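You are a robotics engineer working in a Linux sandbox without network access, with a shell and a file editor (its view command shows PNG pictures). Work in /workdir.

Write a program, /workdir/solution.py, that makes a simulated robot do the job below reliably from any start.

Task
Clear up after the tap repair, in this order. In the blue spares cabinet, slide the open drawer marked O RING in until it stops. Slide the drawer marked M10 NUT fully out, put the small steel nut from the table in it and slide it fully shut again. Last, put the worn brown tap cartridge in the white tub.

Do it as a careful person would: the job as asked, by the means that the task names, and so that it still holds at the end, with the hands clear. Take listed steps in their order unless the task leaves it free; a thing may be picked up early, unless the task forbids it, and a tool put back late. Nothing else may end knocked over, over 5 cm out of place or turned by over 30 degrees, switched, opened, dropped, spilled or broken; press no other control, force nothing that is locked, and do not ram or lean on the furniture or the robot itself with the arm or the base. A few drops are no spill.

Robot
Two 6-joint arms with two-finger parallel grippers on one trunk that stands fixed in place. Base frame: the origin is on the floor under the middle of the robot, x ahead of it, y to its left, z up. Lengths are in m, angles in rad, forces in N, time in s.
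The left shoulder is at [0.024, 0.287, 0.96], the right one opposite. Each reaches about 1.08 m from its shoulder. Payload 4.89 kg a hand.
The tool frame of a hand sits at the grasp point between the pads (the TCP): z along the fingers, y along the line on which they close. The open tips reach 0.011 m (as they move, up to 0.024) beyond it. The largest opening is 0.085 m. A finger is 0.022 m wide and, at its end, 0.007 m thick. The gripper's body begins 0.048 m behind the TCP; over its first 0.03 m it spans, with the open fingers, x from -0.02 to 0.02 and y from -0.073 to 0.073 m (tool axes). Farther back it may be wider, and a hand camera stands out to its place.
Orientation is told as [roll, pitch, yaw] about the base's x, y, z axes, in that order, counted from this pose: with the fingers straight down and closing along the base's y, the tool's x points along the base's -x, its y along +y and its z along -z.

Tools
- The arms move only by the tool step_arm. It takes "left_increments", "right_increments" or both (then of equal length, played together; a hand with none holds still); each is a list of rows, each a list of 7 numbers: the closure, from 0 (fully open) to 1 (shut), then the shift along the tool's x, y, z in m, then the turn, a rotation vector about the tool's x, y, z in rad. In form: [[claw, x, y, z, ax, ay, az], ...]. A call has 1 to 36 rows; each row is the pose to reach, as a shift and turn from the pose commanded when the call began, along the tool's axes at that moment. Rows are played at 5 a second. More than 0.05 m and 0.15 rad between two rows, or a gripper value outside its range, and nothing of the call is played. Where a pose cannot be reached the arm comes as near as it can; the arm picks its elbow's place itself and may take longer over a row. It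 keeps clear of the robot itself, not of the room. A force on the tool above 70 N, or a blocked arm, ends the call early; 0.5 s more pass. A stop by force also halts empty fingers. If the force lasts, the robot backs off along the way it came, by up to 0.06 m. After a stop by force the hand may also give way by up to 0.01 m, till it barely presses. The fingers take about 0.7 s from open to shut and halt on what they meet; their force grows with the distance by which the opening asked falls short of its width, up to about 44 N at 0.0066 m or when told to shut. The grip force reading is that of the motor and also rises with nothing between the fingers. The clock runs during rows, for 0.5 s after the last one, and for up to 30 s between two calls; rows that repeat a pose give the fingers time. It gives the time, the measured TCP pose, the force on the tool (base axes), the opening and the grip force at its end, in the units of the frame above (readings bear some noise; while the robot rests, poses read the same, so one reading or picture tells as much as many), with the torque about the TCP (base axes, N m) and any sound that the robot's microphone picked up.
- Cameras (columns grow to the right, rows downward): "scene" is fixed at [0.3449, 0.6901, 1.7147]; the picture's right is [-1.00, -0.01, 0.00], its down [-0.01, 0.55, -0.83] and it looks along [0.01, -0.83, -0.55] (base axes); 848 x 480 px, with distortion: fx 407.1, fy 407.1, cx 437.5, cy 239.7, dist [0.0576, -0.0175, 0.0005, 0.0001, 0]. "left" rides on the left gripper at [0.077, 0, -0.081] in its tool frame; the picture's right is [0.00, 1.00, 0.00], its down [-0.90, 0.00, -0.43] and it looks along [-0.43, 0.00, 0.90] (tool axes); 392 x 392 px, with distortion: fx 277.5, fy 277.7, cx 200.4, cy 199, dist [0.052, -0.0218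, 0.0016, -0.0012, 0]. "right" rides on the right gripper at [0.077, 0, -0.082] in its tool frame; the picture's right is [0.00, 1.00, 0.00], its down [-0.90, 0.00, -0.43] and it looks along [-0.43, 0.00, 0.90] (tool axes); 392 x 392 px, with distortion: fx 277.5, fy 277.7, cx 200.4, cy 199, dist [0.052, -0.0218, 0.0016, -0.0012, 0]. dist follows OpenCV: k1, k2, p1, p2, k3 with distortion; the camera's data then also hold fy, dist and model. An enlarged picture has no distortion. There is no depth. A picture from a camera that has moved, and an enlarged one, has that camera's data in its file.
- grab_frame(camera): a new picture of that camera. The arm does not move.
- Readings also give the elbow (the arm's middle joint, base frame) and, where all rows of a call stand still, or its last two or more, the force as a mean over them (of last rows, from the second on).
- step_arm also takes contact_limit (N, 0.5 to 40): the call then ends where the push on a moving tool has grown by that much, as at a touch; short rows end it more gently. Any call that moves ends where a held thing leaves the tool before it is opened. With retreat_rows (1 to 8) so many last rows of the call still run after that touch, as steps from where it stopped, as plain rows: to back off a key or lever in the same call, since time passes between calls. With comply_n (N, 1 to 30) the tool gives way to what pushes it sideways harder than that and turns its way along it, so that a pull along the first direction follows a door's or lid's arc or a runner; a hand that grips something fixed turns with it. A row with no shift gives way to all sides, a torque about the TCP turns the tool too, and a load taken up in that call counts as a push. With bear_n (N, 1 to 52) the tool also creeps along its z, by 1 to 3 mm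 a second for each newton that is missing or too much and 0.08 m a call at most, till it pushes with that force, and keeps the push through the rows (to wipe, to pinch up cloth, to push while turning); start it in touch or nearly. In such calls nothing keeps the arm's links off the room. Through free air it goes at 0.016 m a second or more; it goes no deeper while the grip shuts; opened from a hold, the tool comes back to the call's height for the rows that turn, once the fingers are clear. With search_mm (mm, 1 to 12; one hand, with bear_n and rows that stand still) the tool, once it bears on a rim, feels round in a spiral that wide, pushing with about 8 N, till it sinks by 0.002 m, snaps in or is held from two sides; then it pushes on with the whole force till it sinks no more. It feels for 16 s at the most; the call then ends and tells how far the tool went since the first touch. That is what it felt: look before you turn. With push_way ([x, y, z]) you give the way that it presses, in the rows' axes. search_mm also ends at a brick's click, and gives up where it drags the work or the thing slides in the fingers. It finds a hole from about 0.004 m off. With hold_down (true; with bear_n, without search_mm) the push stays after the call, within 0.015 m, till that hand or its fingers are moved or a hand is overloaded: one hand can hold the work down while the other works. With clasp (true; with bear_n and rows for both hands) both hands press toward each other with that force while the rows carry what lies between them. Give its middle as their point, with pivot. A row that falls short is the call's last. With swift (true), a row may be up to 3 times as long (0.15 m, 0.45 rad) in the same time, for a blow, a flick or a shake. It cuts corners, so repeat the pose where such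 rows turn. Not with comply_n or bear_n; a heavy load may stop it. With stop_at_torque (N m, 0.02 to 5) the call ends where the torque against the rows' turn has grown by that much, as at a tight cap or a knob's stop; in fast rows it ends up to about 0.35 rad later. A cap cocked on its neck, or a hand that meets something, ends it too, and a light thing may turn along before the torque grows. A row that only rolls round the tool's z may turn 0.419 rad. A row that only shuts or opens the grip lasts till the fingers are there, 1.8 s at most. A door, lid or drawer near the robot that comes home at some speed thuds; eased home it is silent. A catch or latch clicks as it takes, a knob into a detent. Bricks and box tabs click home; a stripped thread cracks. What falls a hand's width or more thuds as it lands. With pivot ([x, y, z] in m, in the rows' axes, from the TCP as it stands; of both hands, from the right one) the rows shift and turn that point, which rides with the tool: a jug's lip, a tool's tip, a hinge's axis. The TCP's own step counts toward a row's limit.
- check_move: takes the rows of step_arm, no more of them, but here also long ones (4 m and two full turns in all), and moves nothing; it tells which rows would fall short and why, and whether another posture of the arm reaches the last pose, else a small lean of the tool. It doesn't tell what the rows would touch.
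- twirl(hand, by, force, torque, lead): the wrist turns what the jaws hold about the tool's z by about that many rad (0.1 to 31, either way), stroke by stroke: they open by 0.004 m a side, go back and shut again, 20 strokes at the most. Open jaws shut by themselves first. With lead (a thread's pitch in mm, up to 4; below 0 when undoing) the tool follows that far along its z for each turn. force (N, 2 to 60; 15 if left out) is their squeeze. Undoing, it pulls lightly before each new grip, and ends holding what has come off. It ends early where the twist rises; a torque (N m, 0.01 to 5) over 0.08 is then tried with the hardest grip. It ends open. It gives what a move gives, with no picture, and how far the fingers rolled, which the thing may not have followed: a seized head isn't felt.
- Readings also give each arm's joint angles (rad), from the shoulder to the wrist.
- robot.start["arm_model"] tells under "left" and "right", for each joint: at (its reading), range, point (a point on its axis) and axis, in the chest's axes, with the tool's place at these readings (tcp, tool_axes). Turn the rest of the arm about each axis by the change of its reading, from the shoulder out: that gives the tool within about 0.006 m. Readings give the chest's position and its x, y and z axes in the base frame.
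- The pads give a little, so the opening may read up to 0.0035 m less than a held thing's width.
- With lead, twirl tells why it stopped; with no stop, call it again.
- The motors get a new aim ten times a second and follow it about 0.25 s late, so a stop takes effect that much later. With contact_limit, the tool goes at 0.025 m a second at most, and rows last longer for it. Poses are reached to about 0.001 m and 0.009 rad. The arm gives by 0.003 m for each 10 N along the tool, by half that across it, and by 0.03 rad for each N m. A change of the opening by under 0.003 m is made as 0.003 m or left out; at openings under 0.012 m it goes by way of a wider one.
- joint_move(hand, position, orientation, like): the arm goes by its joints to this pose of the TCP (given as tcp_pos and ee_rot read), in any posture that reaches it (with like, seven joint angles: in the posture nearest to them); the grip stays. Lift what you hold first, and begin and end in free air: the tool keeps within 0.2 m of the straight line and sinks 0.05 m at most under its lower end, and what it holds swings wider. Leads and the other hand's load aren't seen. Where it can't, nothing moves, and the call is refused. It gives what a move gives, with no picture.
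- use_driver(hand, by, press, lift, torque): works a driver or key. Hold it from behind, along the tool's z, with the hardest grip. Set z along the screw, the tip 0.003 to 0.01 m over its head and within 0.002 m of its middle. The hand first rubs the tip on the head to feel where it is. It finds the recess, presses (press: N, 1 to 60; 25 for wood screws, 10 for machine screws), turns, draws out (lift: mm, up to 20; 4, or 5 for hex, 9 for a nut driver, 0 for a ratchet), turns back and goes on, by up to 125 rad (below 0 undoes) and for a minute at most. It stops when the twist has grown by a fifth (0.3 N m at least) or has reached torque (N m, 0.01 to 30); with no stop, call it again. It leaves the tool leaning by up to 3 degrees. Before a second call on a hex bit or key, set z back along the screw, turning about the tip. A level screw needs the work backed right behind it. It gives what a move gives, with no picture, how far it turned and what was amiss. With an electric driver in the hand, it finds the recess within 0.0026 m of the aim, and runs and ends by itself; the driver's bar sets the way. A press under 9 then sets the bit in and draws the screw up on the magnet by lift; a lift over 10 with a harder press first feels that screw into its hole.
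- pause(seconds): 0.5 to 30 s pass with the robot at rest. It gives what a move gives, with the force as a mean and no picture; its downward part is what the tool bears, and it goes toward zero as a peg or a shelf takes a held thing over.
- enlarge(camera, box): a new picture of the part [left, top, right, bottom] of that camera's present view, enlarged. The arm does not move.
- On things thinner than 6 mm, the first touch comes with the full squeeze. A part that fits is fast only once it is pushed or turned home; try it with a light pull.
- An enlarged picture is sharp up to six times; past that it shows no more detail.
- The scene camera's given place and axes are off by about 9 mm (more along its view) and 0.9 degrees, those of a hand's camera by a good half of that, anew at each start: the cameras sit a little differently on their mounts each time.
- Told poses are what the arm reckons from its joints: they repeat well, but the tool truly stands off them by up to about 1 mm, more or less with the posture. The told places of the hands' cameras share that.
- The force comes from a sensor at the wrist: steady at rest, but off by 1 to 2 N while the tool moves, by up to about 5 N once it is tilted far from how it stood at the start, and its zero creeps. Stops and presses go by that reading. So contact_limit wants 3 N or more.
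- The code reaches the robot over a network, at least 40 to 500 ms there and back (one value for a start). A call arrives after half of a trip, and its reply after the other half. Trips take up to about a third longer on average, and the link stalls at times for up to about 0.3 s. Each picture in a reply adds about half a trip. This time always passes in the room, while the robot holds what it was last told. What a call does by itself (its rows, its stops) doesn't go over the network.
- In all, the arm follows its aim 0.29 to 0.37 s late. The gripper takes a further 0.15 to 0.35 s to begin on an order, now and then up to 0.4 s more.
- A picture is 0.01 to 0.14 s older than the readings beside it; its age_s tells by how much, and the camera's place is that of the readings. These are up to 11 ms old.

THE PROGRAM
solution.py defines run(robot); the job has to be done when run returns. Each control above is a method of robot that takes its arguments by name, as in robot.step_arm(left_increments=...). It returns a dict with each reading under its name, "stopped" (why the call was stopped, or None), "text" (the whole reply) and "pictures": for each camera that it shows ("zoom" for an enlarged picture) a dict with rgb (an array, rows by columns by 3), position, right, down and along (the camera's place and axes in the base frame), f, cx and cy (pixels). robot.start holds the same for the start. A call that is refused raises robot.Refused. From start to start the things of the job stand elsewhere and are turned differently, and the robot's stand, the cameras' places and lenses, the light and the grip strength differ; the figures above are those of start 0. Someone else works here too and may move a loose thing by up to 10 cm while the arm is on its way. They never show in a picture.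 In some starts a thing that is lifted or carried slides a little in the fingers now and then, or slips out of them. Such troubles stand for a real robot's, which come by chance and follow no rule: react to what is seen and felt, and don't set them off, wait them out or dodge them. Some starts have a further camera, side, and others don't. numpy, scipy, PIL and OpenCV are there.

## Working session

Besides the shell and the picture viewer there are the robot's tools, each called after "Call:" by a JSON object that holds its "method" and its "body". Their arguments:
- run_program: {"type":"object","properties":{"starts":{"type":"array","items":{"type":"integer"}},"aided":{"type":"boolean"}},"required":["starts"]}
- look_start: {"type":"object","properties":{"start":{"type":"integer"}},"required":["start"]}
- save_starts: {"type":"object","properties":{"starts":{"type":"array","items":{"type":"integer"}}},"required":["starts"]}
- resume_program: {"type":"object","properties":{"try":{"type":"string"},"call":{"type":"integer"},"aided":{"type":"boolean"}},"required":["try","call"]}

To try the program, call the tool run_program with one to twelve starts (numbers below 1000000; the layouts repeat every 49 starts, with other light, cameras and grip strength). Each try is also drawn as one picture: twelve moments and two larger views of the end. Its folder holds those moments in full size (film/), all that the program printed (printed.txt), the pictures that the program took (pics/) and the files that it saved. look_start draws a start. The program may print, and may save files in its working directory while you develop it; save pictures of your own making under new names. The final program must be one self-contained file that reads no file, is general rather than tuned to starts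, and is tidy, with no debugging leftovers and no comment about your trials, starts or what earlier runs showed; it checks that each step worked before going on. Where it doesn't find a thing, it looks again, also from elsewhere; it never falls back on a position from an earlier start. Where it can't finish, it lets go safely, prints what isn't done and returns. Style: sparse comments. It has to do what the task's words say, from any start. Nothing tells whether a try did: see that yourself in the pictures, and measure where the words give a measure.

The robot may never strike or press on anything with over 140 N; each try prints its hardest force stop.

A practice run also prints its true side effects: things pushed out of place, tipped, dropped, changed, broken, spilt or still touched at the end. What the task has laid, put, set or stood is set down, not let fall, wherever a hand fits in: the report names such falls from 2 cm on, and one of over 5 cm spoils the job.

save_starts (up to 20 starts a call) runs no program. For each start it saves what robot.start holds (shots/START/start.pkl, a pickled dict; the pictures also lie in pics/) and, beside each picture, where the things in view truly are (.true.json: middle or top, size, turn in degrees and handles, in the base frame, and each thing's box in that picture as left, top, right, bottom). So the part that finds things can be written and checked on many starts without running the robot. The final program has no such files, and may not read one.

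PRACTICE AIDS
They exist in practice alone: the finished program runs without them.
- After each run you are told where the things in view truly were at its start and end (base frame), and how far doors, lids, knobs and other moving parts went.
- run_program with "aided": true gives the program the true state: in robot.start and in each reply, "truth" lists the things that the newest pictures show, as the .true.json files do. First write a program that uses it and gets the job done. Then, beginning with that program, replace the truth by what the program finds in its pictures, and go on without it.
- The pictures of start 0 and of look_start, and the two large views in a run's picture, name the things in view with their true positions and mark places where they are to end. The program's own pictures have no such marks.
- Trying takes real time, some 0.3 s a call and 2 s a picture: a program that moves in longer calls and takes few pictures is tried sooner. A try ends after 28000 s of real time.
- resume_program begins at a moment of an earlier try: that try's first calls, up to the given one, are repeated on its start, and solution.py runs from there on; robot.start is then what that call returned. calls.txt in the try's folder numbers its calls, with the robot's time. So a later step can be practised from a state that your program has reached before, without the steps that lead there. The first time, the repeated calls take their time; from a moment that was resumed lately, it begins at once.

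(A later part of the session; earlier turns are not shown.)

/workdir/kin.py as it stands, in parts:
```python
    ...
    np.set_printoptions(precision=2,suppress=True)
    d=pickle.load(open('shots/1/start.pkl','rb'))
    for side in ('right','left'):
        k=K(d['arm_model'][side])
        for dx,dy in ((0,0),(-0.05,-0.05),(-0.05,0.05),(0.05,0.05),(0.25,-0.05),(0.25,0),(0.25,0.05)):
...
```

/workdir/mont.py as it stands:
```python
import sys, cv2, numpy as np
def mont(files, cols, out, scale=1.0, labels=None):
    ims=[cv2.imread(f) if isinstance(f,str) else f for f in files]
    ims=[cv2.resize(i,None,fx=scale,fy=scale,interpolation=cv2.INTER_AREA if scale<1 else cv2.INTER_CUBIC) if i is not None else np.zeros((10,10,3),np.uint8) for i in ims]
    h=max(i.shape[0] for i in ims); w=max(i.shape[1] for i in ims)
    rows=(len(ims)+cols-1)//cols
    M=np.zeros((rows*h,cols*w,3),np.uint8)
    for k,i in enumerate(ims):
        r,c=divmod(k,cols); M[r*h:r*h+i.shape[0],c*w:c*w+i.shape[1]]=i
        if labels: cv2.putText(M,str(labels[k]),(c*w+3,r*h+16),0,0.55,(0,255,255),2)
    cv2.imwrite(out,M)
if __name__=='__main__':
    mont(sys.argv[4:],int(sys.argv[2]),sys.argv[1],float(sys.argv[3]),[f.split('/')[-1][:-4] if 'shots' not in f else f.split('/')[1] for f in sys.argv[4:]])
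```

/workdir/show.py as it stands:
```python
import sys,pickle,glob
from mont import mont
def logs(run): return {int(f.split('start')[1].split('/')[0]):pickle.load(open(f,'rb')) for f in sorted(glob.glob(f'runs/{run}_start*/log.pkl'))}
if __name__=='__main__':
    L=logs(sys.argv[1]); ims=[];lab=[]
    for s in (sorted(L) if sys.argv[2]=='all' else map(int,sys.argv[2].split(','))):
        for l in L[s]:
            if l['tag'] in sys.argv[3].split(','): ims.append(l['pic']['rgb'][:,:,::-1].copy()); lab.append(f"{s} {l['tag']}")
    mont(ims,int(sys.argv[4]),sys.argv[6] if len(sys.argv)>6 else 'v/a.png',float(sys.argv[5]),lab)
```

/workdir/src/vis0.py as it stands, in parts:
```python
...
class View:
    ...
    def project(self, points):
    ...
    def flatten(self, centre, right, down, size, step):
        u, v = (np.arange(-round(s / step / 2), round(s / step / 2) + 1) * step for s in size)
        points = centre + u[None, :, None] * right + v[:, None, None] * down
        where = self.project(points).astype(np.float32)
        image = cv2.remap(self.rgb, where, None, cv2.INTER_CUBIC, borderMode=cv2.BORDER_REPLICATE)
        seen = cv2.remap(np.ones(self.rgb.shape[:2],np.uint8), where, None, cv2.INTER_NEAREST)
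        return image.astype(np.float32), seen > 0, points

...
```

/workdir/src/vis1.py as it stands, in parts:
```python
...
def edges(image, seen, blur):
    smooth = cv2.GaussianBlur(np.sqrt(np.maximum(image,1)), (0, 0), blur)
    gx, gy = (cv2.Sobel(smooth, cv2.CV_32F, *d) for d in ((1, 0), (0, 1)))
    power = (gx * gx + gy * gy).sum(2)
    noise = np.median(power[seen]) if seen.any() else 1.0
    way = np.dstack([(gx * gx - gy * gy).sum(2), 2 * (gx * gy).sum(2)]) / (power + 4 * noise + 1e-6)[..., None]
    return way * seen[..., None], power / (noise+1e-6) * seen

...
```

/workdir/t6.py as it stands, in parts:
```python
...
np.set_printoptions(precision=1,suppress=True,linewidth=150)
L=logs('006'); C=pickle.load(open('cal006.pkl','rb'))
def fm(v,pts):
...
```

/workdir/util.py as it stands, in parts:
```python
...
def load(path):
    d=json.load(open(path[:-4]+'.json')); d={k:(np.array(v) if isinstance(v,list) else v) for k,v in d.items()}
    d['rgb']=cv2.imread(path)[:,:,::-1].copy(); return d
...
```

View /workdir/v/a.png

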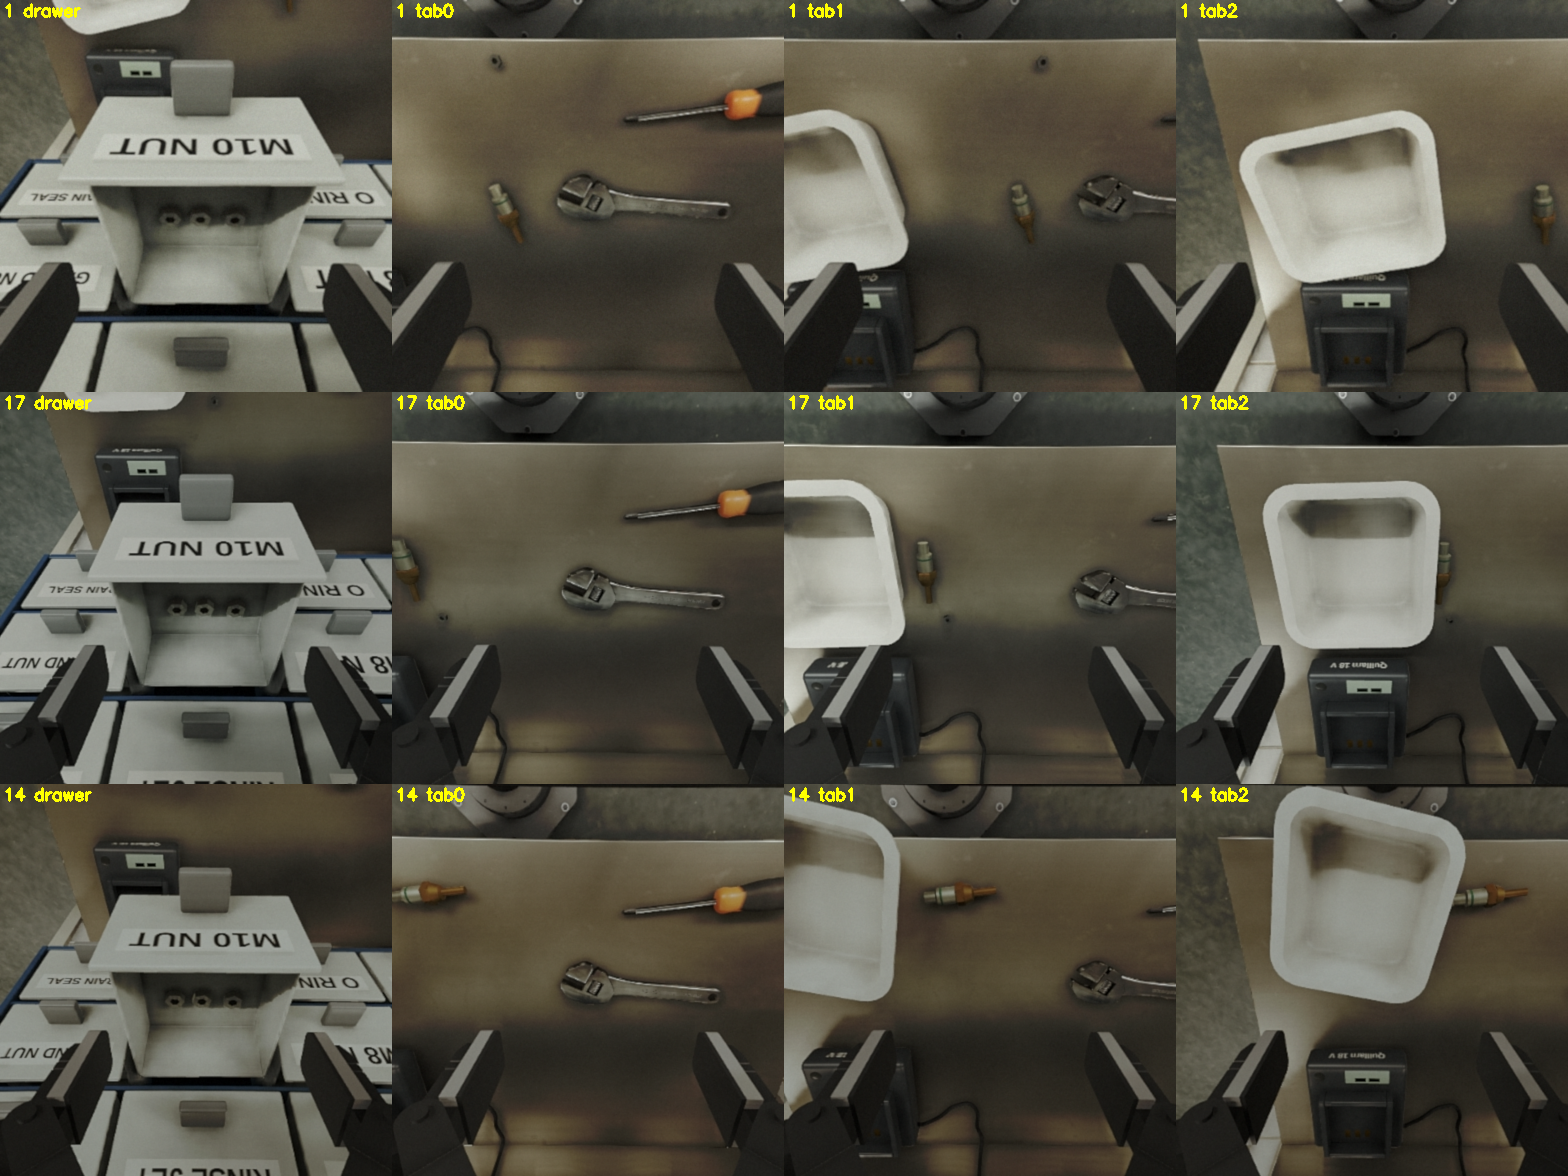

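View /workdir/start0/pics/000_scene.png

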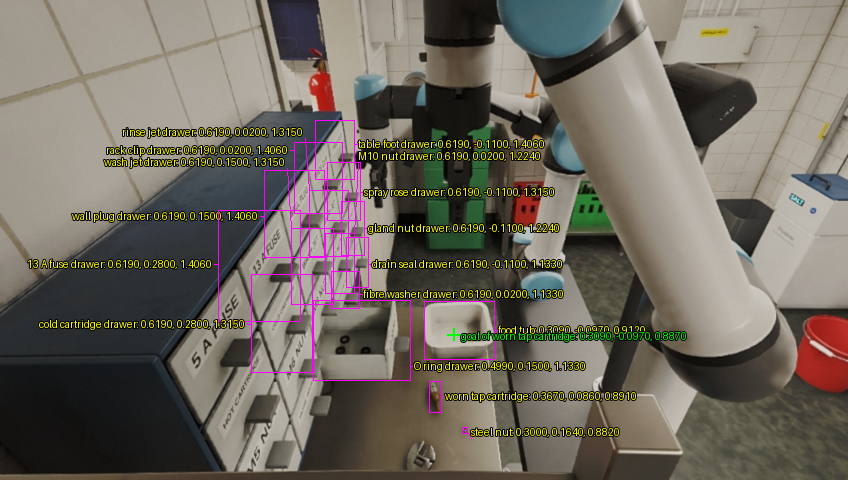

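```bash
cd /workdir; cat > t7.py <<'E'
import sys; sys.path.insert(0,'src')
from vis0 import *
from show import logs
import pickle,time, PIL
from PIL import Image, ImageDraw, ImageFont
print(PIL.__version__)
np.set_printoptions(precision=3,suppress=True,linewidth=150)
L=logs('006'); C=pickle.load(open('cal006.pkl','rb'))
def hersh(text):
    im=np.zeros((120,700),np.uint8); cv2.putText(im,text,(20,90),cv2.FONT_HERSHEY_SIMPLEX,3,255,11,cv2.LINE_AA); return im
def pil(text):
    im=Image.new('L',(700,140)); ImageDraw.Draw(im).text((20,10),text,255,ImageFont.load_default(90),stroke_width=2); return np.array(im)
def tmpl(r,text,st):
    im=r(text); x,y,w,h=cv2.boundingRect(im)
    t=cv2.resize(im[y:y+h,x:x+w],(round(0.086/st),round(0.016/st)),interpolation=cv2.INTER_AREA)
    return -cv2.GaussianBlur(np.pad(t,3).astype(np.float32),(0,0),0.001/st)
st=0.001
for s,log in L.items():
    x=C[s]; V=[View(l['pic'],l['pose'],x[4:]) for l in log if l['tag'].startswith('cab')]
    line=f'{s:2d}'
    for r in (hersh,pil):
      for text in ('M10 NUT','O RING'):
        T=tmpl(r,text,st); best={}
        for i in range(-1,4):
          for j in range(-1,3):
            for o in np.arange(0,0.15,0.003):
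              for v in V:
                c=x[:3]+[-o,i*PITCH[0],j*PITCH[1]+0.0165]
                px=v.project(c)
                if px.min()<20 or px.max()>372: continue
                im,seen,_=v.flatten(c,-Y,-Z,(0.096,0.026),st)
                if not seen.all(): continue
                sc=cv2.matchTemplate(cv2.GaussianBlur(im.mean(2),(0,0),0.7),T,cv2.TM_CCOEFF_NORMED).max()
                if sc>best.get((i,j),(0,))[0]: best[i,j]=(sc,o)
        b=sorted(best.items(),key=lambda k:-k[1][0])[:2]
        line+=' | '+' '.join(f'{k}{v[0]:.2f}@{v[1]:.3f}' for k,v in b).replace(', ',',')
    print(line)
d=pickle.load(open('shots/1/start.pkl','rb')); m=d['arm_model']['left']
for k in m: print(k,np.array(m[k]))
E
python3 t7.py
```

```text
12.3.0
 1 | (0,0)0.70@0.000 (1,2)0.51@0.012 | (1,-1)0.68@0.123 (2,0)0.51@0.033 | (0,0)0.88@0.009 (1,0)0.57@0.024 | (1,-1)0.90@0.123 (0,2)0.47@0.033
11 | (0,0)0.69@0.000 (1,0)0.50@0.021 | (1,-1)0.67@0.120 (2,0)0.52@0.036 | (0,0)0.88@0.006 (1,0)0.56@0.024 | (1,-1)0.90@0.120 (2,2)0.47@0.000
14 | (0,0)0.67@0.000 (-1,1)0.48@0.000 | (1,-1)0.66@0.126 (2,0)0.50@0.036 | (0,0)0.87@0.003 (1,0)0.55@0.024 | (1,-1)0.89@0.120 (3,0)0.45@0.012
17 | (0,0)0.67@0.000 (-1,1)0.48@0.000 | (1,-1)0.66@0.123 (2,0)0.51@0.033 | (0,0)0.86@0.006 (1,0)0.57@0.024 | (1,-1)0.89@0.120 (0,2)0.46@0.033
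18 | (0,0)0.62@0.000 (0,-1)0.46@0.114 | (1,-1)0.65@0.120 (1,2)0.46@0.060 | (0,0)0.85@0.003 (1,0)0.58@0.027 | (1,-1)0.88@0.120 (1,2)0.46@0.060
 2 | (0,0)0.62@0.000 (2,0)0.46@0.027 | (1,-1)0.64@0.123 (2,0)0.49@0.033 | (0,0)0.85@0.006 (1,0)0.54@0.024 | (1,-1)0.87@0.120 (3,0)0.45@0.012
 3 | (0,0)0.64@0.000 (1,0)0.48@0.030 | (1,-1)0.66@0.123 (2,0)0.52@0.033 | (0,0)0.87@0.006 (1,0)0.54@0.024 | (1,-1)0.90@0.117 (0,2)0.47@0.033
31 | (0,0)0.66@0.000 (1,-1)0.48@0.078 | (1,-1)0.66@0.114 (2,0)0.51@0.036 | (0,0)0.87@0.006 (1,0)0.55@0.024 | (1,-1)0.88@0.120 (0,1)0.48@0.000
 4 | (0,0)0.68@0.000 (1,0)0.50@0.024 | (1,-1)0.66@0.126 (2,0)0.52@0.033 | (0,0)0.87@0.006 (1,0)0.55@0.027 | (1,-1)0.88@0.120 (0,1)0.46@0.000
40 | (0,0)0.68@0.000 (2,0)0.49@0.030 | (1,-1)0.66@0.108 (2,0)0.50@0.033 | (0,0)0.87@0.012 (1,0)0.55@0.024 | (1,-1)0.88@0.120 (2,2)0.44@0.000
43 | (0,0)0.69@0.000 (-1,-1)0.51@0.000 | (1,-1)0.68@0.111 (2,0)0.50@0.036 | (0,0)0.86@0.006 (1,0)0.53@0.024 | (1,-1)0.88@0.114 (0,1)0.50@0.000
 5 | (0,0)0.63@0.000 (0,-1)0.46@0.120 | (1,-1)0.64@0.123 (1,2)0.46@0.060 | (0,0)0.86@0.006 (1,0)0.57@0.027 | (1,-1)0.89@0.120 (1,2)0.45@0.060
at [ 0.212 -0.056  0.     0.629  0.573  1.571  0.214]
range [[-2.967  2.967]
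 [-1.658  1.955]
 [ 0.     0.   ]
 [ 0.035  2.862]
 [-1.152  4.765]
 [-2.967  2.967]
 [-3.054  3.054]]
point [[0.06  0.42  0.   ]
 [0.031 0.285 0.   ]
 [0.031 0.285 0.   ]
 [0.035 0.418 0.424]
 [0.243 0.373 0.754]
 [0.217 0.249 0.754]
 [0.314 0.228 0.654]]
axis [[ 0.     0.    -1.   ]
 [ 0.211  0.978  0.   ]
 [ 0.     0.     0.   ]
 [ 0.211  0.978  0.   ]
 [-0.211 -0.978  0.   ]
 [ 0.978 -0.211 -0.001]
 [ 0.    -0.001  1.   ]]
slides [False False False False False False False]
tcp [0.314 0.228 0.511]
tool_axes [[-1.    -0.002  0.   ]
 [-0.002  1.     0.001]
 [-0.     0.001 -1.   ]]
```

```bash
cd /workdir; cat > src/a_head.py <<'E'
"""Clear up after the tap repair, working with the left arm and its hand camera."""
from collections import namedtuple
from itertools import product

import cv2
import numpy as np
from PIL import Image, ImageDraw, ImageFont
from scipy.optimize import least_squares
from scipy.spatial import cKDTree
from scipy.spatial.transform import Rotation

X, Y, Z = np.eye(3)
DOWN = np.diag([-1.0, 1.0, -1.0])
OPEN = 0.0854
HOVER = 0.1

TABLE = 0.88
TUB_RIM = TABLE + 0.065
TUB_OUTER = (0.177, 0.163, 0.035)  # length, width, corner radius
TUB_INNER = (0.149, 0.135, 0.021)
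TUB_FLOOR = (0.125, 0.110, 0.015)
NUT_HEIGHT = 0.005
CARTRIDGE_RADIUS = 0.011
BROWN_PART = [(-0.04, 0.004), (-0.014, 0.004), (-0.014, 0.007), (-0.004, 0.012), (0.005, 0.012)]
PALE_PART = [(0.005, 0.0095), (0.028, 0.0095), (0.028, 0.006), (0.04, 0.006)]

# A drawer's measures count from the middle of its front: x inward, y left, z up.
FRONT = np.array([0.124, 0.082])
PITCH = np.array([0.130, 0.091])
LABEL = np.array([0.086, 0.016])
LABEL_Z, TAB_Z, FLOOR_Z, SIDE_Z = 0.0165, -0.017, -0.038, 0.027
TAB_LENGTH, TAB_WIDTH, TRAVEL = 0.031, 0.035, 0.12

Thing = namedtuple("Thing", "at yaw")


class Trouble(Exception):
    """A step can't be done."""


class Blocked(Trouble):
    """A thing can't be seen or reached as matters stand."""


class Missed(Trouble):
    """A try at a step went amiss and may be repeated."""


# ---- Poses: [x, y, z, the lean from straight down as a level rotation vector, yaw] ----

def turn(vector):
    return Rotation.from_rotvec(vector).as_matrix()


def heading(angle):
    return np.array([np.cos(angle), np.sin(angle), 0.0])


def pose(at, yaw=0.0, lean=0.0, toward=0.0):
    yaw, lean, toward = np.radians([yaw, lean, toward])
    return np.r_[at, lean * np.sin(toward), -lean * np.cos(toward), yaw]


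def axes(p):
    return turn([p[3], p[4], 0]) @ turn(Z * p[5]) @ DOWN


def read_pose(reading, hand):
    R = Rotation.from_euler("xyz", reading[hand + "_ee_rot"]).as_matrix()
    swing = np.cross(Z, R[:, 2])
    swing /= np.sinc(np.arccos(np.clip(R[2, 2], -1, 1)) / np.pi)
    twist = turn(-swing) @ R
    return np.r_[reading[hand + "_tcp_pos"], swing[:2], np.arctan2(twist[1, 0], twist[0, 0])]


def shifted(p, by):
    return p + np.r_[by, 0, 0, 0]


def backed(p, distance):
    return shifted(p, -distance * axes(p)[:, 2])


def line(a, b, step, angle=0.12):
    count = max(np.linalg.norm((b - a)[:3]) / step, np.linalg.norm((b - a)[3:]) / angle, 1)
    return list(np.linspace(a, b, int(np.ceil(count)) + 1)[1:])


def rows_from(start, poses, gap):
    R = axes(start)
    return [np.r_[1 - gap / OPEN, (p - start)[:3] @ R, Rotation.from_matrix(R.T @ axes(p)).as_rotvec()].tolist()
            for p in poses]


def tip_length(gap):
    return np.sqrt(0.0575 ** 2 - (0.037 - (OPEN - gap) / 2) ** 2) - 0.033


def tips_at(p, gap):
    """Moves the pose so that the finger tips, not the TCP, lie at its place."""
    return backed(p, tip_length(gap))


# ---- Shapes of the robot and the room ----

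def hand_balls(gap):
    """Balls (x, y, z, radius) in the tool frame that outline fingers, body and camera."""
    tip, balls = tip_length(gap), []
    for up in np.arange(0.004, 0.105, 0.006):
        wide = np.interp(up, [0, 0.037, 0.051, 0.088], np.array([0.008, 0.01, 0.031, 0.061])
                         + gap * np.array([0.5, 0.5, 0.5, 0.14]))
        deep = 0.011 if up < 0.04 else 0.02
        across = (-1, 1) if up < 0.055 else (-1, -0.6, -0.2, 0.2, 0.6, 1)
        balls += [(x * (deep - 0.004), y * (wide - 0.004), tip - up, 0.004) for x in (-1, 1) for y in across]
    balls += [(*(0.03 * heading(a)[:2]), -0.085, 0.008) for a in np.arange(12) * np.pi / 6]
    balls += [(0, 0, z, 0.038) for z in (-0.11, -0.13, -0.15)]
    return np.array(balls + [(0.083, 0, -0.093, 0.026), (0.06, 0, -0.11, 0.014)])


def placed(balls, p):
    return np.c_[balls[:, :3] @ axes(p).T + p[:3], balls[:, 3]]


class Arm:
    JOINTS = [0, 1, 3, 4, 5, 6]

    def __init__(self, start):
        model, chest = start["arm_model"]["left"], np.array(start["chest position"])
        self.at, self.range, self.point, self.axis = (
            np.array(model[key], float)[self.JOINTS] for key in ("at", "range", "point", "axis"))
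        self.point += chest
        self.tcp, self.tool = model["tcp"] + chest, np.array(model["tool_axes"]).T

    def forward(self, joints):
        R, t, points, ways = np.eye(3), np.zeros(3), [], []
        for point, axis, r in zip(self.point, self.axis, turn(self.axis * (joints - self.at)[:, None])):
            points.append(R @ point + t)
            ways.append(R @ axis)
            t, R = t + R @ (point - r @ point), R @ r
        return R @ self.tcp + t, R @ self.tool, np.array(points), np.array(ways)

    def solve(self, p, joints):
        goal = axes(p)
        for _ in range(25):
            tcp, R, points, ways = self.forward(joints)
            error = np.r_[p[:3] - tcp, Rotation.from_matrix(goal @ R.T).as_rotvec()]
            if np.abs(error).max() < 5e-4:
                return joints
            J = np.vstack([np.cross(ways, tcp - points).T, ways.T])
            change = np.linalg.solve(J.T @ J + 1e-4 * np.eye(6), J.T @ error)
            joints = np.clip(joints + change * min(1, 0.3 / np.abs(change).max()), *(self.range + [0.04, -0.04]).T)
        return None

    def balls(self, joints):
        _, R, (_, _, elbow, first, second, flange), _ = self.forward(joints)
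        middle = flange - 0.1 * R[:, 2]
        links = [(elbow, first, 0.045), (first, second, 0.058), (second, middle, 0.058), (middle, flange, 0.042)]
        return np.array([(*at, radius) for a, b, radius in links
                         for at in np.linspace(a, b, int(np.linalg.norm(b - a) / 0.03) + 2)])


def box_distance(excess):
    return np.linalg.norm(np.maximum(excess, 0), axis=-1) + np.minimum(excess.max(-1), 0)


def rounded_distance(xy, length, width, radius):
    return box_distance(np.abs(xy) - np.stack([length / 2 - radius, width / 2 - radius], -1)) - radius


class Room:
    """What is known of the cabinet (its drawers go by column and row), the tub and the clutter."""

    def __init__(self, origin):
        self.origin, self.yaw, self.cells = origin, 0.0, [(0, 0)]
        self.out, self.tub, self.clutter = {}, None, np.zeros((0, 2))

    def at(self, cell, x=0.0, y=0.0, z=0.0):
        return self.origin + turn(Z * self.yaw) @ (np.r_[0, cell * PITCH] + [x, y, z])

    def cell_of(self, point):
        local = (point - self.origin) @ turn(Z * self.yaw)
        return tuple(int(k) for k in np.round(local[1:] / PITCH))

    def boxes(self):
        wide, high = FRONT / 2
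        heights = (min(row for _, row in [*self.cells, *self.out]) + np.arange(6)) * PITCH[1]
        boxes = [[(0, -1, heights[0] - 0.066), (0.3, 1, 2)]]
        boxes += [[(-TAB_LENGTH, -1, z + TAB_Z - 0.004), (0, 1, z + TAB_Z + 0.004)] for z in heights]
        for cell, out in self.out.items():
            boxes += list(np.r_[-out, cell * PITCH] + [
                [(0, -wide, -high), (0.003, wide, high)],
                [(-TAB_LENGTH, -TAB_WIDTH / 2, TAB_Z - 0.004), (0, TAB_WIDTH / 2, TAB_Z + 0.004)],
                [(0, -wide, -high), (out, 0.005 - wide, SIDE_Z)],
                [(0, wide - 0.005, -high), (out, wide, SIDE_Z)],
                [(0, -wide, -high), (out, wide, FLOOR_Z)]])
        return np.array(boxes)

    def clearance(self, balls):
        points = ((balls[:, :3] - self.origin) @ turn(Z * self.yaw))[:, None]
        low, high = self.boxes().swapaxes(0, 1)
        distance = box_distance(np.maximum(low - points, points - high)).min(1)
        if self.tub:
            xy, z = ((balls[:, :3] - self.tub.at) @ turn(Z * self.tub.yaw))[:, :2], balls[:, 2]
            inner = (np.interp(z, [TABLE, TUB_RIM], sizes) for sizes in zip(TUB_FLOOR, TUB_INNER))
            wall = np.maximum(rounded_distance(xy, *TUB_OUTER), -rounded_distance(xy, *inner))
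            distance = np.minimum(distance, box_distance(np.c_[wall, z - TUB_RIM]))
        return (distance - balls[:, 3]).min()

    def in_tub(self, point):
        return rounded_distance(((point - self.tub.at) @ turn(Z * self.tub.yaw))[:2], *TUB_INNER) < 0


E
cat > src/b_vision.py <<'E'
# ---- Vision ----

class View:
    """A hand camera's picture. `lens` corrects the camera's told place and axes, in the tool frame."""

    def __init__(self, picture, tool, gap, lens):
        self.rgb, self.tool = picture["rgb"], axes(tool)
        self.told_eye = np.array(picture["position"], float)
        self.told_axes = np.array([picture[key] for key in ("right", "down", "along")], float).T
        self.focal = np.array([picture["f"], picture.get("fy", picture["f"])])
        self.centre = np.array([picture["cx"], picture["cy"]])
        self.distortion = picture.get("dist", np.zeros(5))[:4]
        self.correct(lens)
        self.free = np.ones(self.rgb.shape[:2], np.uint8)
        for *at, radius in placed(hand_balls(gap), tool):
            depth = (at - self.eye) @ self.axes[:, 2]
            if depth > 0.055 and radius < 0.005:
                u, v = self.project(np.array(at))
                cv2.circle(self.free, (int(u), int(v)), int(0.008 * self.focal[0] / depth), 0, -1)

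    def correct(self, lens):
        self.eye = self.told_eye + self.tool @ lens[:3]
        self.axes = turn(self.tool @ lens[3:]) @ self.told_axes

    def project(self, points):
        local = (points - self.eye) @ self.axes
        x, y = np.moveaxis(np.clip(local[..., :2] / np.maximum(local[..., 2:], 1e-4), -1.5, 1.5), -1, 0)
        k1, k2, p1, p2 = self.distortion
        r = x * x + y * y
        k = 1 + k1 * r + k2 * r * r
        bent = [x * k + 2 * p1 * x * y + p2 * (r + 2 * x * x), y * k + 2 * p2 * x * y + p1 * (r + 2 * y * y)]
        return np.stack(bent, -1) * self.focal + self.centre

    def shows(self, point):
        u, v = self.project(point).astype(int)
        return 0 <= u < self.free.shape[1] and 0 <= v < self.free.shape[0] and self.free[v, u] > 0

    def aim(self, height):
        way = self.axes[:, 2]
        return self.eye + way * (height - self.eye[2]) / way[2]

    def flatten(self, centre, size, step, right=X, down=Y):
        """The picture laid on a plane: the image, where it is valid, and each pixel's place."""
        u, v = (np.arange(-round(s / step / 2), round(s / step / 2) + 1) * step for s in np.broadcast_to(size, 2))
        points = centre + u[None, :, None] * right + v[:, None, None] * down
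        where = self.project(points).astype(np.float32)
        image = cv2.remap(self.rgb, where, None, cv2.INTER_CUBIC, borderMode=cv2.BORDER_REPLICATE)
        return image.astype(np.float32), cv2.remap(self.free, where, None, cv2.INTER_NEAREST) > 0, points


def blur(image, sigma):
    return cv2.GaussianBlur(image, (0, 0), sigma)


def correlate(image, kernel):
    return cv2.filter2D(image.astype(np.float32), -1, kernel, borderType=cv2.BORDER_CONSTANT)


def shrink(mask, size):
    return cv2.erode(mask.astype(np.uint8), np.ones((size, size), np.uint8), borderValue=0) > 0


def peaks(score, count, radius):
    score = score.astype(np.float32)
    for _ in range(count):
        _, top, _, at = cv2.minMaxLoc(score)
        yield top, at[::-1]
        cv2.circle(score, at, int(radius), -1, -1)


def best_turn(scorer, angles):
    scores = np.array([scorer(angle) for angle in angles])
    return scores.max(0), np.array(angles)[scores.argmax(0)]


def find_fronts(view, centre, yaw):
    """White rectangles of a drawer front's shape on an upright plane: middle and size against a true front's."""
    step, right = 0.001, -heading(yaw + np.pi / 2)
    image, seen, points = view.flatten(centre, (0.9, 0.7), step, right, -Z)
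    red, inner = blur(image[..., 0], 0.8) * seen, shrink(seen, 7)
    white = cv2.blur(cv2.dilate(red, np.ones((25, 25), np.uint8)), (25, 25))
    found = []
    for level in (0.55, 0.68, 0.8):
        mask = cv2.morphologyEx((red > level * white).astype(np.uint8), cv2.MORPH_OPEN, np.ones((3, 3), np.uint8))
        for contour in cv2.findContours(mask, cv2.RETR_LIST, cv2.CHAIN_APPROX_NONE)[0]:
            if len(contour) < 150 or not inner[contour[:, 0, 1], contour[:, 0, 0]].all():
                continue
            (u, v), sides, _ = cv2.minAreaRect(contour)
            w, h = max(sides) + 1, min(sides) + 1
            level_lying = np.ptp(contour[:, 0, 0]) > np.ptp(contour[:, 0, 1])
            filled = cv2.contourArea(cv2.convexHull(contour)) > 0.93 * w * h and cv2.contourArea(contour) > 0.8 * w * h
            at = points[0, 0] + step * (u * right - v * Z)
            if (level_lying and filled and abs(w / h * FRONT[1] / FRONT[0] - 1) < 0.08
                    and all(np.linalg.norm(at - other) > 0.02 for other, _ in found)):
                found.append((at, w * step / FRONT[0]))
    return found


def fit_cabinet(room, views):
    """Fits the cabinet's place and the camera's mounting error to the grid of fronts in all the views."""
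    lens = np.zeros(6)
    for tolerance in (0.14, 0.06, 0.04):
        marks = [(view, room.cell_of(at), view.project(at)) for view in views
                 for at, size in find_fronts(view, room.origin, room.yaw) if abs(size - 1) < tolerance]
        if len(marks) < 10 or len({view for view, *_ in marks}) < 3:
            return None

        def misfit(x):
            room.origin, room.yaw = x[:3].copy(), x[3]
            for view in views:
                view.correct(x[4:])
            errors = [view.project(room.at(cell)) - pixel for view, cell, pixel in marks]
            return np.r_[np.ravel(errors), x[4:] * [75, 75, 75, 43, 43, 43]]

        fit = least_squares(misfit, np.r_[room.origin, room.yaw, lens], loss="soft_l1", f_scale=0.4, x_scale=0.001)
        lens, error = fit.x[4:], np.median(np.abs(misfit(fit.x)))
    room.cells = sorted({cell for _, cell, _ in marks})
    return lens if error < 0.6 else None


def lettering(text):
    sheet = Image.new("L", (700, 140))
    ImageDraw.Draw(sheet).text((20, 10), text, 255, ImageFont.load_default(90), stroke_width=2)
    ink = sheet.crop(sheet.getbbox()).resize([round(s * 1000) for s in LABEL], Image.BOX)
    return -blur(np.pad(np.array(ink, np.float32), 3), 1.0)


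def read_label(room, views, text, cells):
    """The cell whose label reads `text`, and how far out that label stands; None if there is none."""
    template, right, best = lettering(text), -heading(room.yaw + np.pi / 2), (0.72, None)
    for cell, out, view in product(cells, np.arange(0, TRAVEL + 0.02, 0.004), views):
        at = room.at(cell, -out, 0, LABEL_Z)
        if view.shows(at):
            image, seen, _ = view.flatten(at, LABEL + 0.009, 0.001, right, -Z)
            score = cv2.matchTemplate(blur(image.mean(2), 0.7), template, cv2.TM_CCOEFF_NORMED).max()
            if score * seen.mean() > best[0]:
                best = score, (cell, out)
    return best[1]


def hexagon(radius):
    return np.array([radius * heading(k * np.pi / 3)[:2] for k in range(6)])


def rounded(length, width, radius):
    corners = np.array([(1, 1), (-1, 1), (-1, -1), (1, -1)]) * [length / 2 - radius, width / 2 - radius]
    return np.array([corner + radius * heading((k + a) * np.pi / 2)[:2]
                     for k, corner in enumerate(corners) for a in np.linspace(0, 1, 4)])


def lathe(profile):
    return np.array(profile + [(x, -r) for x, r in profile[::-1]])


def match_outline(view, centre, size, step, polygons, angles, sigma=1.2):
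    """Where on a level plane the picture's edges best run along the polygons: (score, Thing)."""
    image, seen, points = view.flatten(centre, size, step)
    if not seen.any():
        return 0.0, None
    smooth = blur(np.sqrt(image), sigma)
    gx, gy = cv2.Sobel(smooth, -1, 1, 0), cv2.Sobel(smooth, -1, 0, 1)
    power = (gx * gx + gy * gy).sum(2)
    weight = seen / (power + 4 * np.median(power[seen]) + 1e-6)
    doubled = [(gx * gx - gy * gy).sum(2) * weight, 2 * (gx * gy).sum(2) * weight]
    half = int(max(np.linalg.norm(polygon, axis=1).max() for polygon in polygons) / step) + 2

    def scorer(angle):
        kernels, total = np.zeros((2, 2 * half + 1, 2 * half + 1), np.float32), 0
        for polygon in polygons:
            corners = polygon @ turn(Z * angle)[:2, :2].T / step + half
            for a, b in zip(corners, np.roll(corners, -1, 0)):
                count = max(1, round(2 * np.linalg.norm(b - a)))
                u, v = np.round(np.linspace(a, b, 2 * count + 1)[1::2]).astype(int).T
                for kernel, value in zip(kernels, -heading(2 * np.arctan2(*(b - a)[::-1]))):
                    np.add.at(kernel, (v, u), value)
                total += count
        return sum(map(correlate, doubled, kernels)) / total

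    score, angle = best_turn(scorer, angles)
    top, at = next(peaks(score, 1, 1))
    return top, Thing(points[at], angle[at])


def match_tub(view):
    rim = [rounded(*TUB_OUTER), rounded(*TUB_INNER)]
    _, tub = match_outline(view, view.aim(TUB_RIM), 0.6, 0.003, rim, np.radians(np.arange(0, 180, 4)), 0.8)
    near = tub.yaw + np.radians([quarter + k for quarter in (0, 90) for k in range(-3, 4)])
    return match_outline(view, tub.at, 0.27, 0.001, rim, near)


def match_nut(view, near):
    centre = np.r_[near[:2], TABLE + NUT_HEIGHT]
    outline = [hexagon(0.006), hexagon(0.0029)]
    return match_outline(view, centre, 0.036, 0.0002, outline, np.radians(np.arange(0, 60, 5)), 1.5)


def dark_spots(view):
    """Places of small dark spots that stand alone on the table, the clearest first."""
    image, seen, points = view.flatten(view.aim(TABLE + NUT_HEIGHT), 0.6, 0.001)
    smooth = blur(np.log(image + 8).mean(2), 2.5)
    xx, yy, xy = (cv2.Sobel(smooth, -1, *order) for order in ((2, 0), (0, 2), (1, 1)))
    mean, spread = (xx + yy) / 2, np.hypot((xx - yy) / 2, xy)
    busy = (np.abs(mean) + spread) * seen
    ring = (np.abs(np.hypot(*np.mgrid[-20:21, -20:21]) - 16) <= 4).astype(np.float32)
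    around = correlate(busy, ring) / np.maximum(correlate(seen, ring), 0.2 * ring.sum())
    score = (mean - spread) / (around + 2 * np.median(busy[seen]) + 1e-9) * shrink(seen, 9)
    return [points[at] for top, at in peaks(score, 3, 15) if top > 1.3]


def match_brown(view, centre, size, step, angles, count=1):
    """Places that show the cartridge's pattern of a brown head and a pale body: [(score, Thing)]."""
    image, seen, points = view.flatten(np.r_[centre[:2], TABLE + CARTRIDGE_RADIUS], size, step)
    smooth = blur(image, 1.0) + 8
    red = np.log(smooth[..., 0] / smooth[..., 2])
    ground = cv2.medianBlur((red * 80 + 80).clip(0, 255).astype(np.uint8), int(0.04 / step) | 1) / 80 - 1
    red, half = np.clip(red - ground, -0.3, 0.9) * seen, int(0.05 / step)

    def scorer(angle):
        brown, pale, window = layers = np.zeros((3, 2 * half + 1, 2 * half + 1), np.float32)
        for layer, profile in zip(layers, (BROWN_PART, PALE_PART, [(-0.047, 0.018), (0.044, 0.018)])):
            corners = lathe(profile) @ turn(Z * angle)[:2, :2].T / step + half
            cv2.fillPoly(layer, [np.round(corners * 16).astype(np.int32)], 1, shift=4)
        template, area = blur(brown - 0.25 * pale, 1.0), window.sum()
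        template = (template - template[window > 0].mean()) * window
        spread = np.maximum(correlate(red * red, window) - correlate(red, window) ** 2 / area, 0)
        return correlate(red, template / np.linalg.norm(template)) / np.sqrt(spread + area * 0.12 ** 2)

    score, angle = best_turn(scorer, angles)
    return [(top, Thing(points[at], angle[at])) for top, at in peaks(score, count, 0.04 / step)]


def find_clutter(view):
    """Points of the table at which the picture shows sharp edges."""
    image, seen, points = view.flatten(view.aim(TABLE), 0.6, 0.002)
    smooth = blur(np.log(image + 20).mean(2), 0.8)
    edge = np.hypot(cv2.Sobel(smooth, -1, 1, 0), cv2.Sobel(smooth, -1, 0, 1))
    return points[(edge > 0.35) & shrink(seen, 5)][:, :2]


E
cat src/a_head.py src/b_vision.py > lib.py
cat > t8.py <<'E'
from lib import *
from show import logs
from mont import mont
import time
np.set_printoptions(precision=1,suppress=True,linewidth=170)
L=logs('006'); ims=[]
def P(l):
    p,R=l['pose']; return read_pose({'left_tcp_pos':p,'left_ee_rot':Rotation.from_matrix(R@DOWN).as_euler('xyz')},'left')
for s,log in L.items():
    t0=time.time()
    for l in log: assert np.abs(axes(P(l))-l['pose'][1]).max()<1e-6
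    V=[View(l['pic'],P(l),l['gap'],np.zeros(6)) for l in log if l['tag'].startswith('cab')]
    o=np.array(log[0]['truth']['O ring drawer']['handles'][0]); org=o+[0.135,-0.13,0.107]
    v=V[0]; c=np.array([v.eye+(at-v.eye)/size for at,size in find_fronts(v,v.eye+0.45*X,0)])
    c=c[np.abs(c[:,0]-np.median(c[:,0]))<0.03]; room=Room(c[np.linalg.norm(c-c.mean(0),axis=1).argmin()])
    lens=fit_cabinet(room,V); t1=time.time()
    lo,hi=np.min(room.cells,0),np.max(room.cells,0); cells=list(product(range(lo[0]-1,hi[0]+2),range(lo[1]-1,hi[1]+2)))
    m=read_label(room,V,'M10 NUT',cells); oo=read_label(room,V,'O RING',cells)
    print(s,len(c),(c.mean(0)-org)*1000,m,oo,(room.at(m[0])-org)*1000,f'{t1-t0:.1f} {time.time()-t1:.1f}')
    g={l['tag']:(View(l['pic'],P(l),l['gap'],lens),l['truth']) for l in log if l['tag']!='side'}
    for tag in ('tab0','tab1','tab2','nut','cart'):
        v,T=g[tag]; t0=time.time(); sc,t=match_tub(v); tt=T['food tub']; n=np.array(T['steel nut']['centre']); ca=np.array(T['worn tap cartridge']['centre'])
        line_=f"    {tag} tub {sc:.2f} {(t.at-tt['centre'])[:2]*1000} {(np.degrees(t.yaw)-tt['yaw']+90)%180-90:.0f} spots "+''.join('*' if np.linalg.norm((p-n)[:2])<0.008 else '-' for p in dark_spots(v))+' cart '
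        for a,c in match_brown(v,v.aim(0.89),0.6,0.002,np.radians(np.arange(0,360,10)),2):
            if a>0.35:
                b,c2=match_outline(v,c.at,0.1,0.0006,[lathe(BROWN_PART+PALE_PART)],c.yaw+np.radians(np.arange(-12,13,3)),2)
                line_+=f"{a:.2f}/{b:.2f}{'*' if np.linalg.norm(c.at-ca)<0.01 else ' '} "
        print(line_,f'{time.time()-t0:.1f}s')
        if s in (1,17) and tag!='cart':
            im=v.rgb[:,:,::-1].copy(); im[v.free==0]=im[v.free==0]//2+np.array([60,0,0],np.uint8)
            cl=find_clutter(v)
            for u,w in v.project(np.c_[cl,np.full(len(cl),TABLE)]).astype(int): im[w%392,u%392]=(0,0,255)
            ims.append(im)
    for tag in ('znutfar','znut'):
        v,T=g[tag]; n=np.array(T['steel nut']['centre']); sc,t=match_nut(v,n+[0.003,0.002,0]); print('   ',tag,f'{sc:.2f}',(t.at-n)[:2]*1000 if t else None,end='')
    for tag in ('zcartfar','zcart'):
        v,T=g[tag]; n=np.array(T['worn tap cartridge']['centre']); y=np.radians(T['worn tap cartridge']['yaw']); (sc,t),=match_brown(v,n,0.12,0.0006,y+np.radians(np.arange(-14,15,2)))
        b,c2=match_outline(v,n,0.1,0.0004,[lathe(BROWN_PART+PALE_PART)],y+np.radians(np.arange(-12,13,2)),2)
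        print('   ',tag,f'{sc:.2f}',(t.at-n)[:2]*1000,f'{np.degrees(t.yaw-y):.0f} o{b:.2f}',(c2.at-n)[:2]*1000 if c2 else None,end='')
    print()
mont(ims,4,'v/a.png')
E
python3 t8.py
```

```text
1 9 [-23.9  45.7  19.9] ((0, 0), np.float64(0.008)) ((1, -1), np.float64(0.116)) [2.  0.9 1.6] 1.0 2.3
    tab0 tub 0.26 [-74.3 418.3] -14 spots *-- cart 0.74/0.51* 0.64/0.39   1.0s
    tab1 tub 0.31 [0.9 0.8] 0 spots *-- cart 0.69/0.48* 0.62/0.09   1.0s
    tab2 tub 0.69 [ 1.  -0.1] -1 spots --- cart 0.70/0.37* 0.62/0.09   1.1s
    nut tub 0.17 [-96.1 233.1] -11 spots *-- cart 0.61/0.27  0.39/0.22   1.0s
    cart tub 0.25 [225.7 259.4] 71 spots -- cart 0.70/0.47* 0.40/0.22   1.0s
    znutfar 0.86 [0.4 1. ]    znut 0.86 [1.8 0.6]    zcartfar 0.73 [3.  1.8] 0 o0.58 [3.6 1.2]    zcart 0.71 [5.4 1.2] 0 o0.51 [6.  1.6]
11 7 [ -2.7 -15.6  16.7] ((0, 0), np.float64(0.004)) ((1, -1), np.float64(0.12)) [3.1 0.3 1.4] 1.0 2.2
    tab0 tub 0.24 [172.5 259.8] -16 spots *-- cart 0.82/0.44* 0.61/0.15   1.0s
    tab1 tub 0.38 [-0.3  1.2] -1 spots *-- cart 0.77/0.54* 0.54/0.09   1.0s
    tab2 tub 0.72 [-0.3  0.2] 1 spots *-- cart 0.71/0.55* 0.58/0.12   1.0s
    nut tub 0.16 [ 68.1 210. ] -12 spots *- cart  1.0s
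    cart tub 0.19 [-74.7 164.6] 75 spots --- cart 0.79/0.64* 0.50/0.34   1.0s
    znutfar 0.67 [0.8 0. ]    znut 0.84 [1. 0.]    zcartfar 0.83 [0.6 0. ] 0 o0.67 [1.2 0. ]    zcart 0.84 [1.8 1.2] 0 o0.75 [1.2 0.4]
14 7 [  5.4 -14.3  10.8] ((0, 0), np.float64(0.004)) ((1, -1), np.float64(0.12)) [2.7 0.4 1.8] 1.0 2.4
    tab0 tub 0.25 [  7.2 417.2] -82 spots --- cart 0.79/0.56* 0.61/0.44   1.0s
    tab1 tub 0.42 [0.2 2. ] 0 spots --- cart 0.76/0.60* 0.43/0.36   1.0s
    tab2 tub 0.71 [-0.   0.5] 0 spots --- cart 0.69/0.59* 0.54/0.12   1.0s
    nut tub 0.16 [61.7 -9. ] 8 spots --- cart 0.37/0.34   1.0s
    cart tub 0.19 [  0.6 153.4] 3 spots - cart 0.79/0.64* 0.42/0.34   1.0s
    znutfar 0.21 [19.2  7.8]    znut 0.10 [-8.4  9. ]    zcartfar 0.79 [-0.6  0. ] 0 o0.57 [0.  0.4]    zcart 0.82 [0.  0.6] 0 o0.62 [-0.4  0.4]
17 10 [-0.3 42.3 34.2] ((0, 0), np.float64(0.004)) ((1, -1), np.float64(0.12)) [ 1.8 -0.9  0.2] 1.1 2.5
    tab0 tub 0.22 [-50.4 415. ] 86 spots *-- cart 0.71/0.38* 0.62/0.42   1.0s
    tab1 tub 0.39 [-1.7  1.6] 0 spots *-- cart 0.64/0.58* 0.48/0.13   1.0s
    tab2 tub 0.72 [-1.9 -0.1] 0 spots *-- cart 0.62/0.09  0.54/0.57*  1.0s
    nut tub 0.22 [ 9.8 14.1] 0 spots *- cart 0.64/0.47* 0.41/0.38   1.0s
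    cart tub 0.22 [-3.6  2.1] 0 spots *-- cart 0.68/0.46* 0.40/0.36   1.0s
    znutfar 0.84 [-0.6  0.8]    znut 0.90 [-1.4  0.4]    zcartfar 0.72 [0.  0.6] 0 o0.64 [-0.8  0.8]    zcart 0.68 [1.8 0.6] 0 o0.53 [3.2 1.6]
18 3 [-1.7 82.3 32.9] ((-1, 0), np.float64(0.008)) ((0, -1), np.float64(0.12)) [ 3.2 -0.5  1.3] 1.0 2.0
    tab0 tub 0.23 [-51.1 184.1] 3 spots --- cart 0.80/0.64* 0.62/0.42   1.0s
    tab1 tub 0.42 [0.3 1.1] 0 spots *-- cart 0.77/0.56* 0.55/0.15   1.0s
    tab2 tub 0.76 [-0.5 -0.4] -1 spots *-- cart 0.61/0.26  0.55/0.23   1.0s
    nut tub 0.15 [-241.9   90.9] -87 spots -*- cart  0.9s
    cart tub 0.10 [-212.8  262.2] -78 spots --- cart 0.80/0.54* 0.39/0.36   1.0s
    znutfar 0.88 [0.6 0.4]    znut 0.74 [-1.  -0.2]    zcartfar 0.82 [1.2 1.8] 0 o0.57 [0.8 0.8]    zcart 0.83 [-0.6  1.2] 0 o0.68 [0.  0.8]
2 5 [-11.3 127.6  58.9] ((-1, -1), np.float64(0.004)) ((0, -2), np.float64(0.12)) [1.6 0.1 0.6] 1.0 2.2
    tab0 tub 0.23 [152.8 289.1] -90 spots *-- cart 0.70/0.41* 0.65/0.39   1.0s
    tab1 tub 0.32 [-2.   1.8] 0 spots *-- cart 0.73/0.55* 0.53/0.16   1.0s
    tab2 tub 0.69 [-1.2 -0.6] 0 spots *-- cart 0.78/0.60* 0.56/0.11   1.0s
    nut tub 0.26 [191.6 265. ] -7 spots * cart  0.9s
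    cart tub 0.17 [-85.3 168.3] 89 spots - cart 0.76/0.53* 0.38/0.36   1.0s
    znutfar 0.69 [-0.6  1. ]    znut 0.89 [-2.8  0.6]    zcartfar 0.79 [ 0.6 -0.6] 2 o0.61 [ 0.4 -0.8]    zcart 0.80 [-0.6 -1.2] 0 o0.63 [-0.4 -0.4]
3 8 [-6.  16.7 16.7] ((0, 0), np.float64(0.004)) ((1, -1), np.float64(0.12)) [ 2.5 -0.5  0.9] 0.9 2.2
    tab0 tub 0.18 [223.9 301.4] -28 spots *-- cart 0.75/0.43* 0.63/0.36   0.9s
    tab1 tub 0.29 [-0.4  2.1] 0 spots *-- cart 0.77/0.52* 0.48/0.05   0.9s
    tab2 tub 0.73 [-0.7  0.3] 0 spots --- cart 0.77/0.49* 0.58/0.07   1.0s
    nut tub 0.13 [-186.   334.4] -28 spots *-- cart 0.38/0.35   0.9s
    cart tub 0.20 [272.7 109.7] 64 spots -- cart 0.78/0.52* 0.46/0.29   1.0s
    znutfar 0.76 [-0.4  0. ]    znut 0.87 [-0.6  0.2]    zcartfar 0.81 [ 0.6 -1.2] 0 o0.59 [ 0.4 -0.4]    zcart 0.74 [-0.6 -3. ] -2 o0.49 [-1.6 -2. ]
31 5 [ -2.4 129.6  56.9] ((-1, -1), np.float64(0.004)) ((0, -2), np.float64(0.12)) [ 2.6 -0.   2.2] 0.9 2.3
    tab0 tub 0.24 [133.6 287. ] -3 spots --- cart 0.79/0.57* 0.62/0.43   1.0s
    tab1 tub 0.35 [0.1 1.4] 0 spots *-- cart 0.79/0.62* 0.52/0.10   1.0s
    tab2 tub 0.70 [0.6 0.3] 0 spots *-- cart 0.77/0.54* 0.61/0.16   1.0s
    nut tub 0.12 [-268.6   18.8] -3 spots *- cart  0.9s
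    cart tub 0.17 [ -0.4 187.3] 58 spots --- cart 0.80/0.50* 0.47/0.30   1.0s
    znutfar 0.85 [1. 0.]    znut 0.77 [0.6 0.4]    zcartfar 0.84 [0.6 2.4] 0 o0.64 [1.2 1.6]    zcart 0.78 [-0.6  3. ] 4 o0.56 [0.  2.4]
4 7 [ 2.5 51.6 26.7] ((0, 0), np.float64(0.004)) ((1, -1), np.float64(0.12)) [ 3.  -0.2  1.3] 1.0 2.3
    tab0 tub 0.22 [-74.5 264.5] 82 spots *-- cart 0.64/0.42  0.35/0.31   1.0s
    tab1 tub 0.30 [-65.7 160.3] -87 spots *-- cart 0.76/0.46* 0.53/0.11   1.0s
    tab2 tub 0.74 [ 0.1 -1.2] -1 spots --- cart 0.71/0.43* 0.62/0.08   1.0s
    nut tub 0.14 [-216.   318.2] 81 spots *-- cart  0.9s
    cart tub 0.14 [-252.1  -18.8] 81 spots --- cart 0.72/0.52* 0.37/0.39   1.0s
    znutfar 0.74 [ 0.4 -0.2]    znut 0.77 [ 0.4 -0.2]    zcartfar 0.81 [ 0.6 -2.4] 2 o0.53 [ 0.4 -1.6]    zcart 0.80 [ 0.  -0.6] 0 o0.58 [-0.4 -0.4]
40 13 [-14.5 122.1  50.1] ((-1, -1), np.float64(0.008)) ((0, -2), np.float64(0.116)) [ 2.2 -0.5 -0.3] 1.0 2.9
    tab0 tub 0.21 [185.4 281.9] -83 spots *-- cart 0.64/0.27* 0.61/0.20   1.0s
    tab1 tub 0.32 [-1.4  1.8] 0 spots -*- cart 0.69/0.48* 0.66/0.10   1.0s
    tab2 tub 0.72 [-1.7  0.1] 0 spots *-- cart 0.65/0.39* 0.63/0.07   1.0s
    nut tub 0.12 [ 70.8 238. ] 0 spots *-- cart 0.68/0.29*  0.9s
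    cart tub 0.13 [-5.5  6.1] 75 spots * cart 0.71/0.49* 0.38/0.22   1.0s
    znutfar 0.73 [-1.  0.]    znut 0.88 [-1.6 -0.4]    zcartfar 0.74 [0. 0.] 0 o0.61 [-0.8 -0.4]    zcart 0.72 [ 0.  -0.6] 0 o0.51 [0.4 0. ]
43 12 [-10.4 121.3  46.4] ((-1, 0), np.float64(0.004)) ((0, -1), np.float64(0.12)) [2.7 0.  1.5] 1.0 2.8
    tab0 tub 0.20 [162.6 304.2] 0 spots *-- cart 0.61/0.20  0.39/0.11   1.0s
    tab1 tub 0.27 [-69.7 167.6] -90 spots *-- cart 0.78/0.55* 0.45/0.25   1.0s
    tab2 tub 0.66 [-0.3 -0.5] 0 spots *-- cart 0.81/0.62* 0.56/0.08   1.0s
    nut tub 0.17 [ 3.4 21.8] 88 spots * cart 0.75/0.41*  0.9s
    cart tub 0.15 [-246.   119.2] 0 spots *- cart 0.80/0.53* 0.48/0.27   1.0s
    znutfar 0.76 [1.2 0.2]    znut 0.75 [1.  0.2]    zcartfar 0.83 [ 2.4 -0.6] 0 o0.59 [ 2.  -0.4]    zcart 0.81 [ 3.  -1.8] -2 o0.55 [ 2.4 -0.4]
5 4 [ 6.5 65.6  0.6] ((0, 0), np.float64(0.004)) ((1, -1), np.float64(0.12)) [ 3.3 -0.2  1.2] 1.0 2.1
    tab0 tub 0.24 [-18.5 424. ] 36 spots *-- cart 0.83/0.56* 0.61/0.42   1.0s
    tab1 tub 0.41 [-0.8  1.6] 0 spots *-- cart 0.76/0.59* 0.47/0.28   1.0s
    tab2 tub 0.78 [-0.1 -0.4] 0 spots *-- cart 0.75/0.58* 0.63/0.10   1.0s
    nut tub 0.17 [ 92.3 261.7] 30 spots *-- cart  0.9s
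    cart tub 0.15 [ -1.8 181.4] 37 spots - cart 0.74/0.51* 0.39/0.29   1.0s
    znutfar 0.80 [-0.4  0. ]    znut 0.80 [-0.6  0.4]    zcartfar 0.84 [1.2 1.2] 0 o0.66 [0.8 0.8]    zcart 0.80 [1.2 1.2] 0 o0.54 [1.6 1.2]
```

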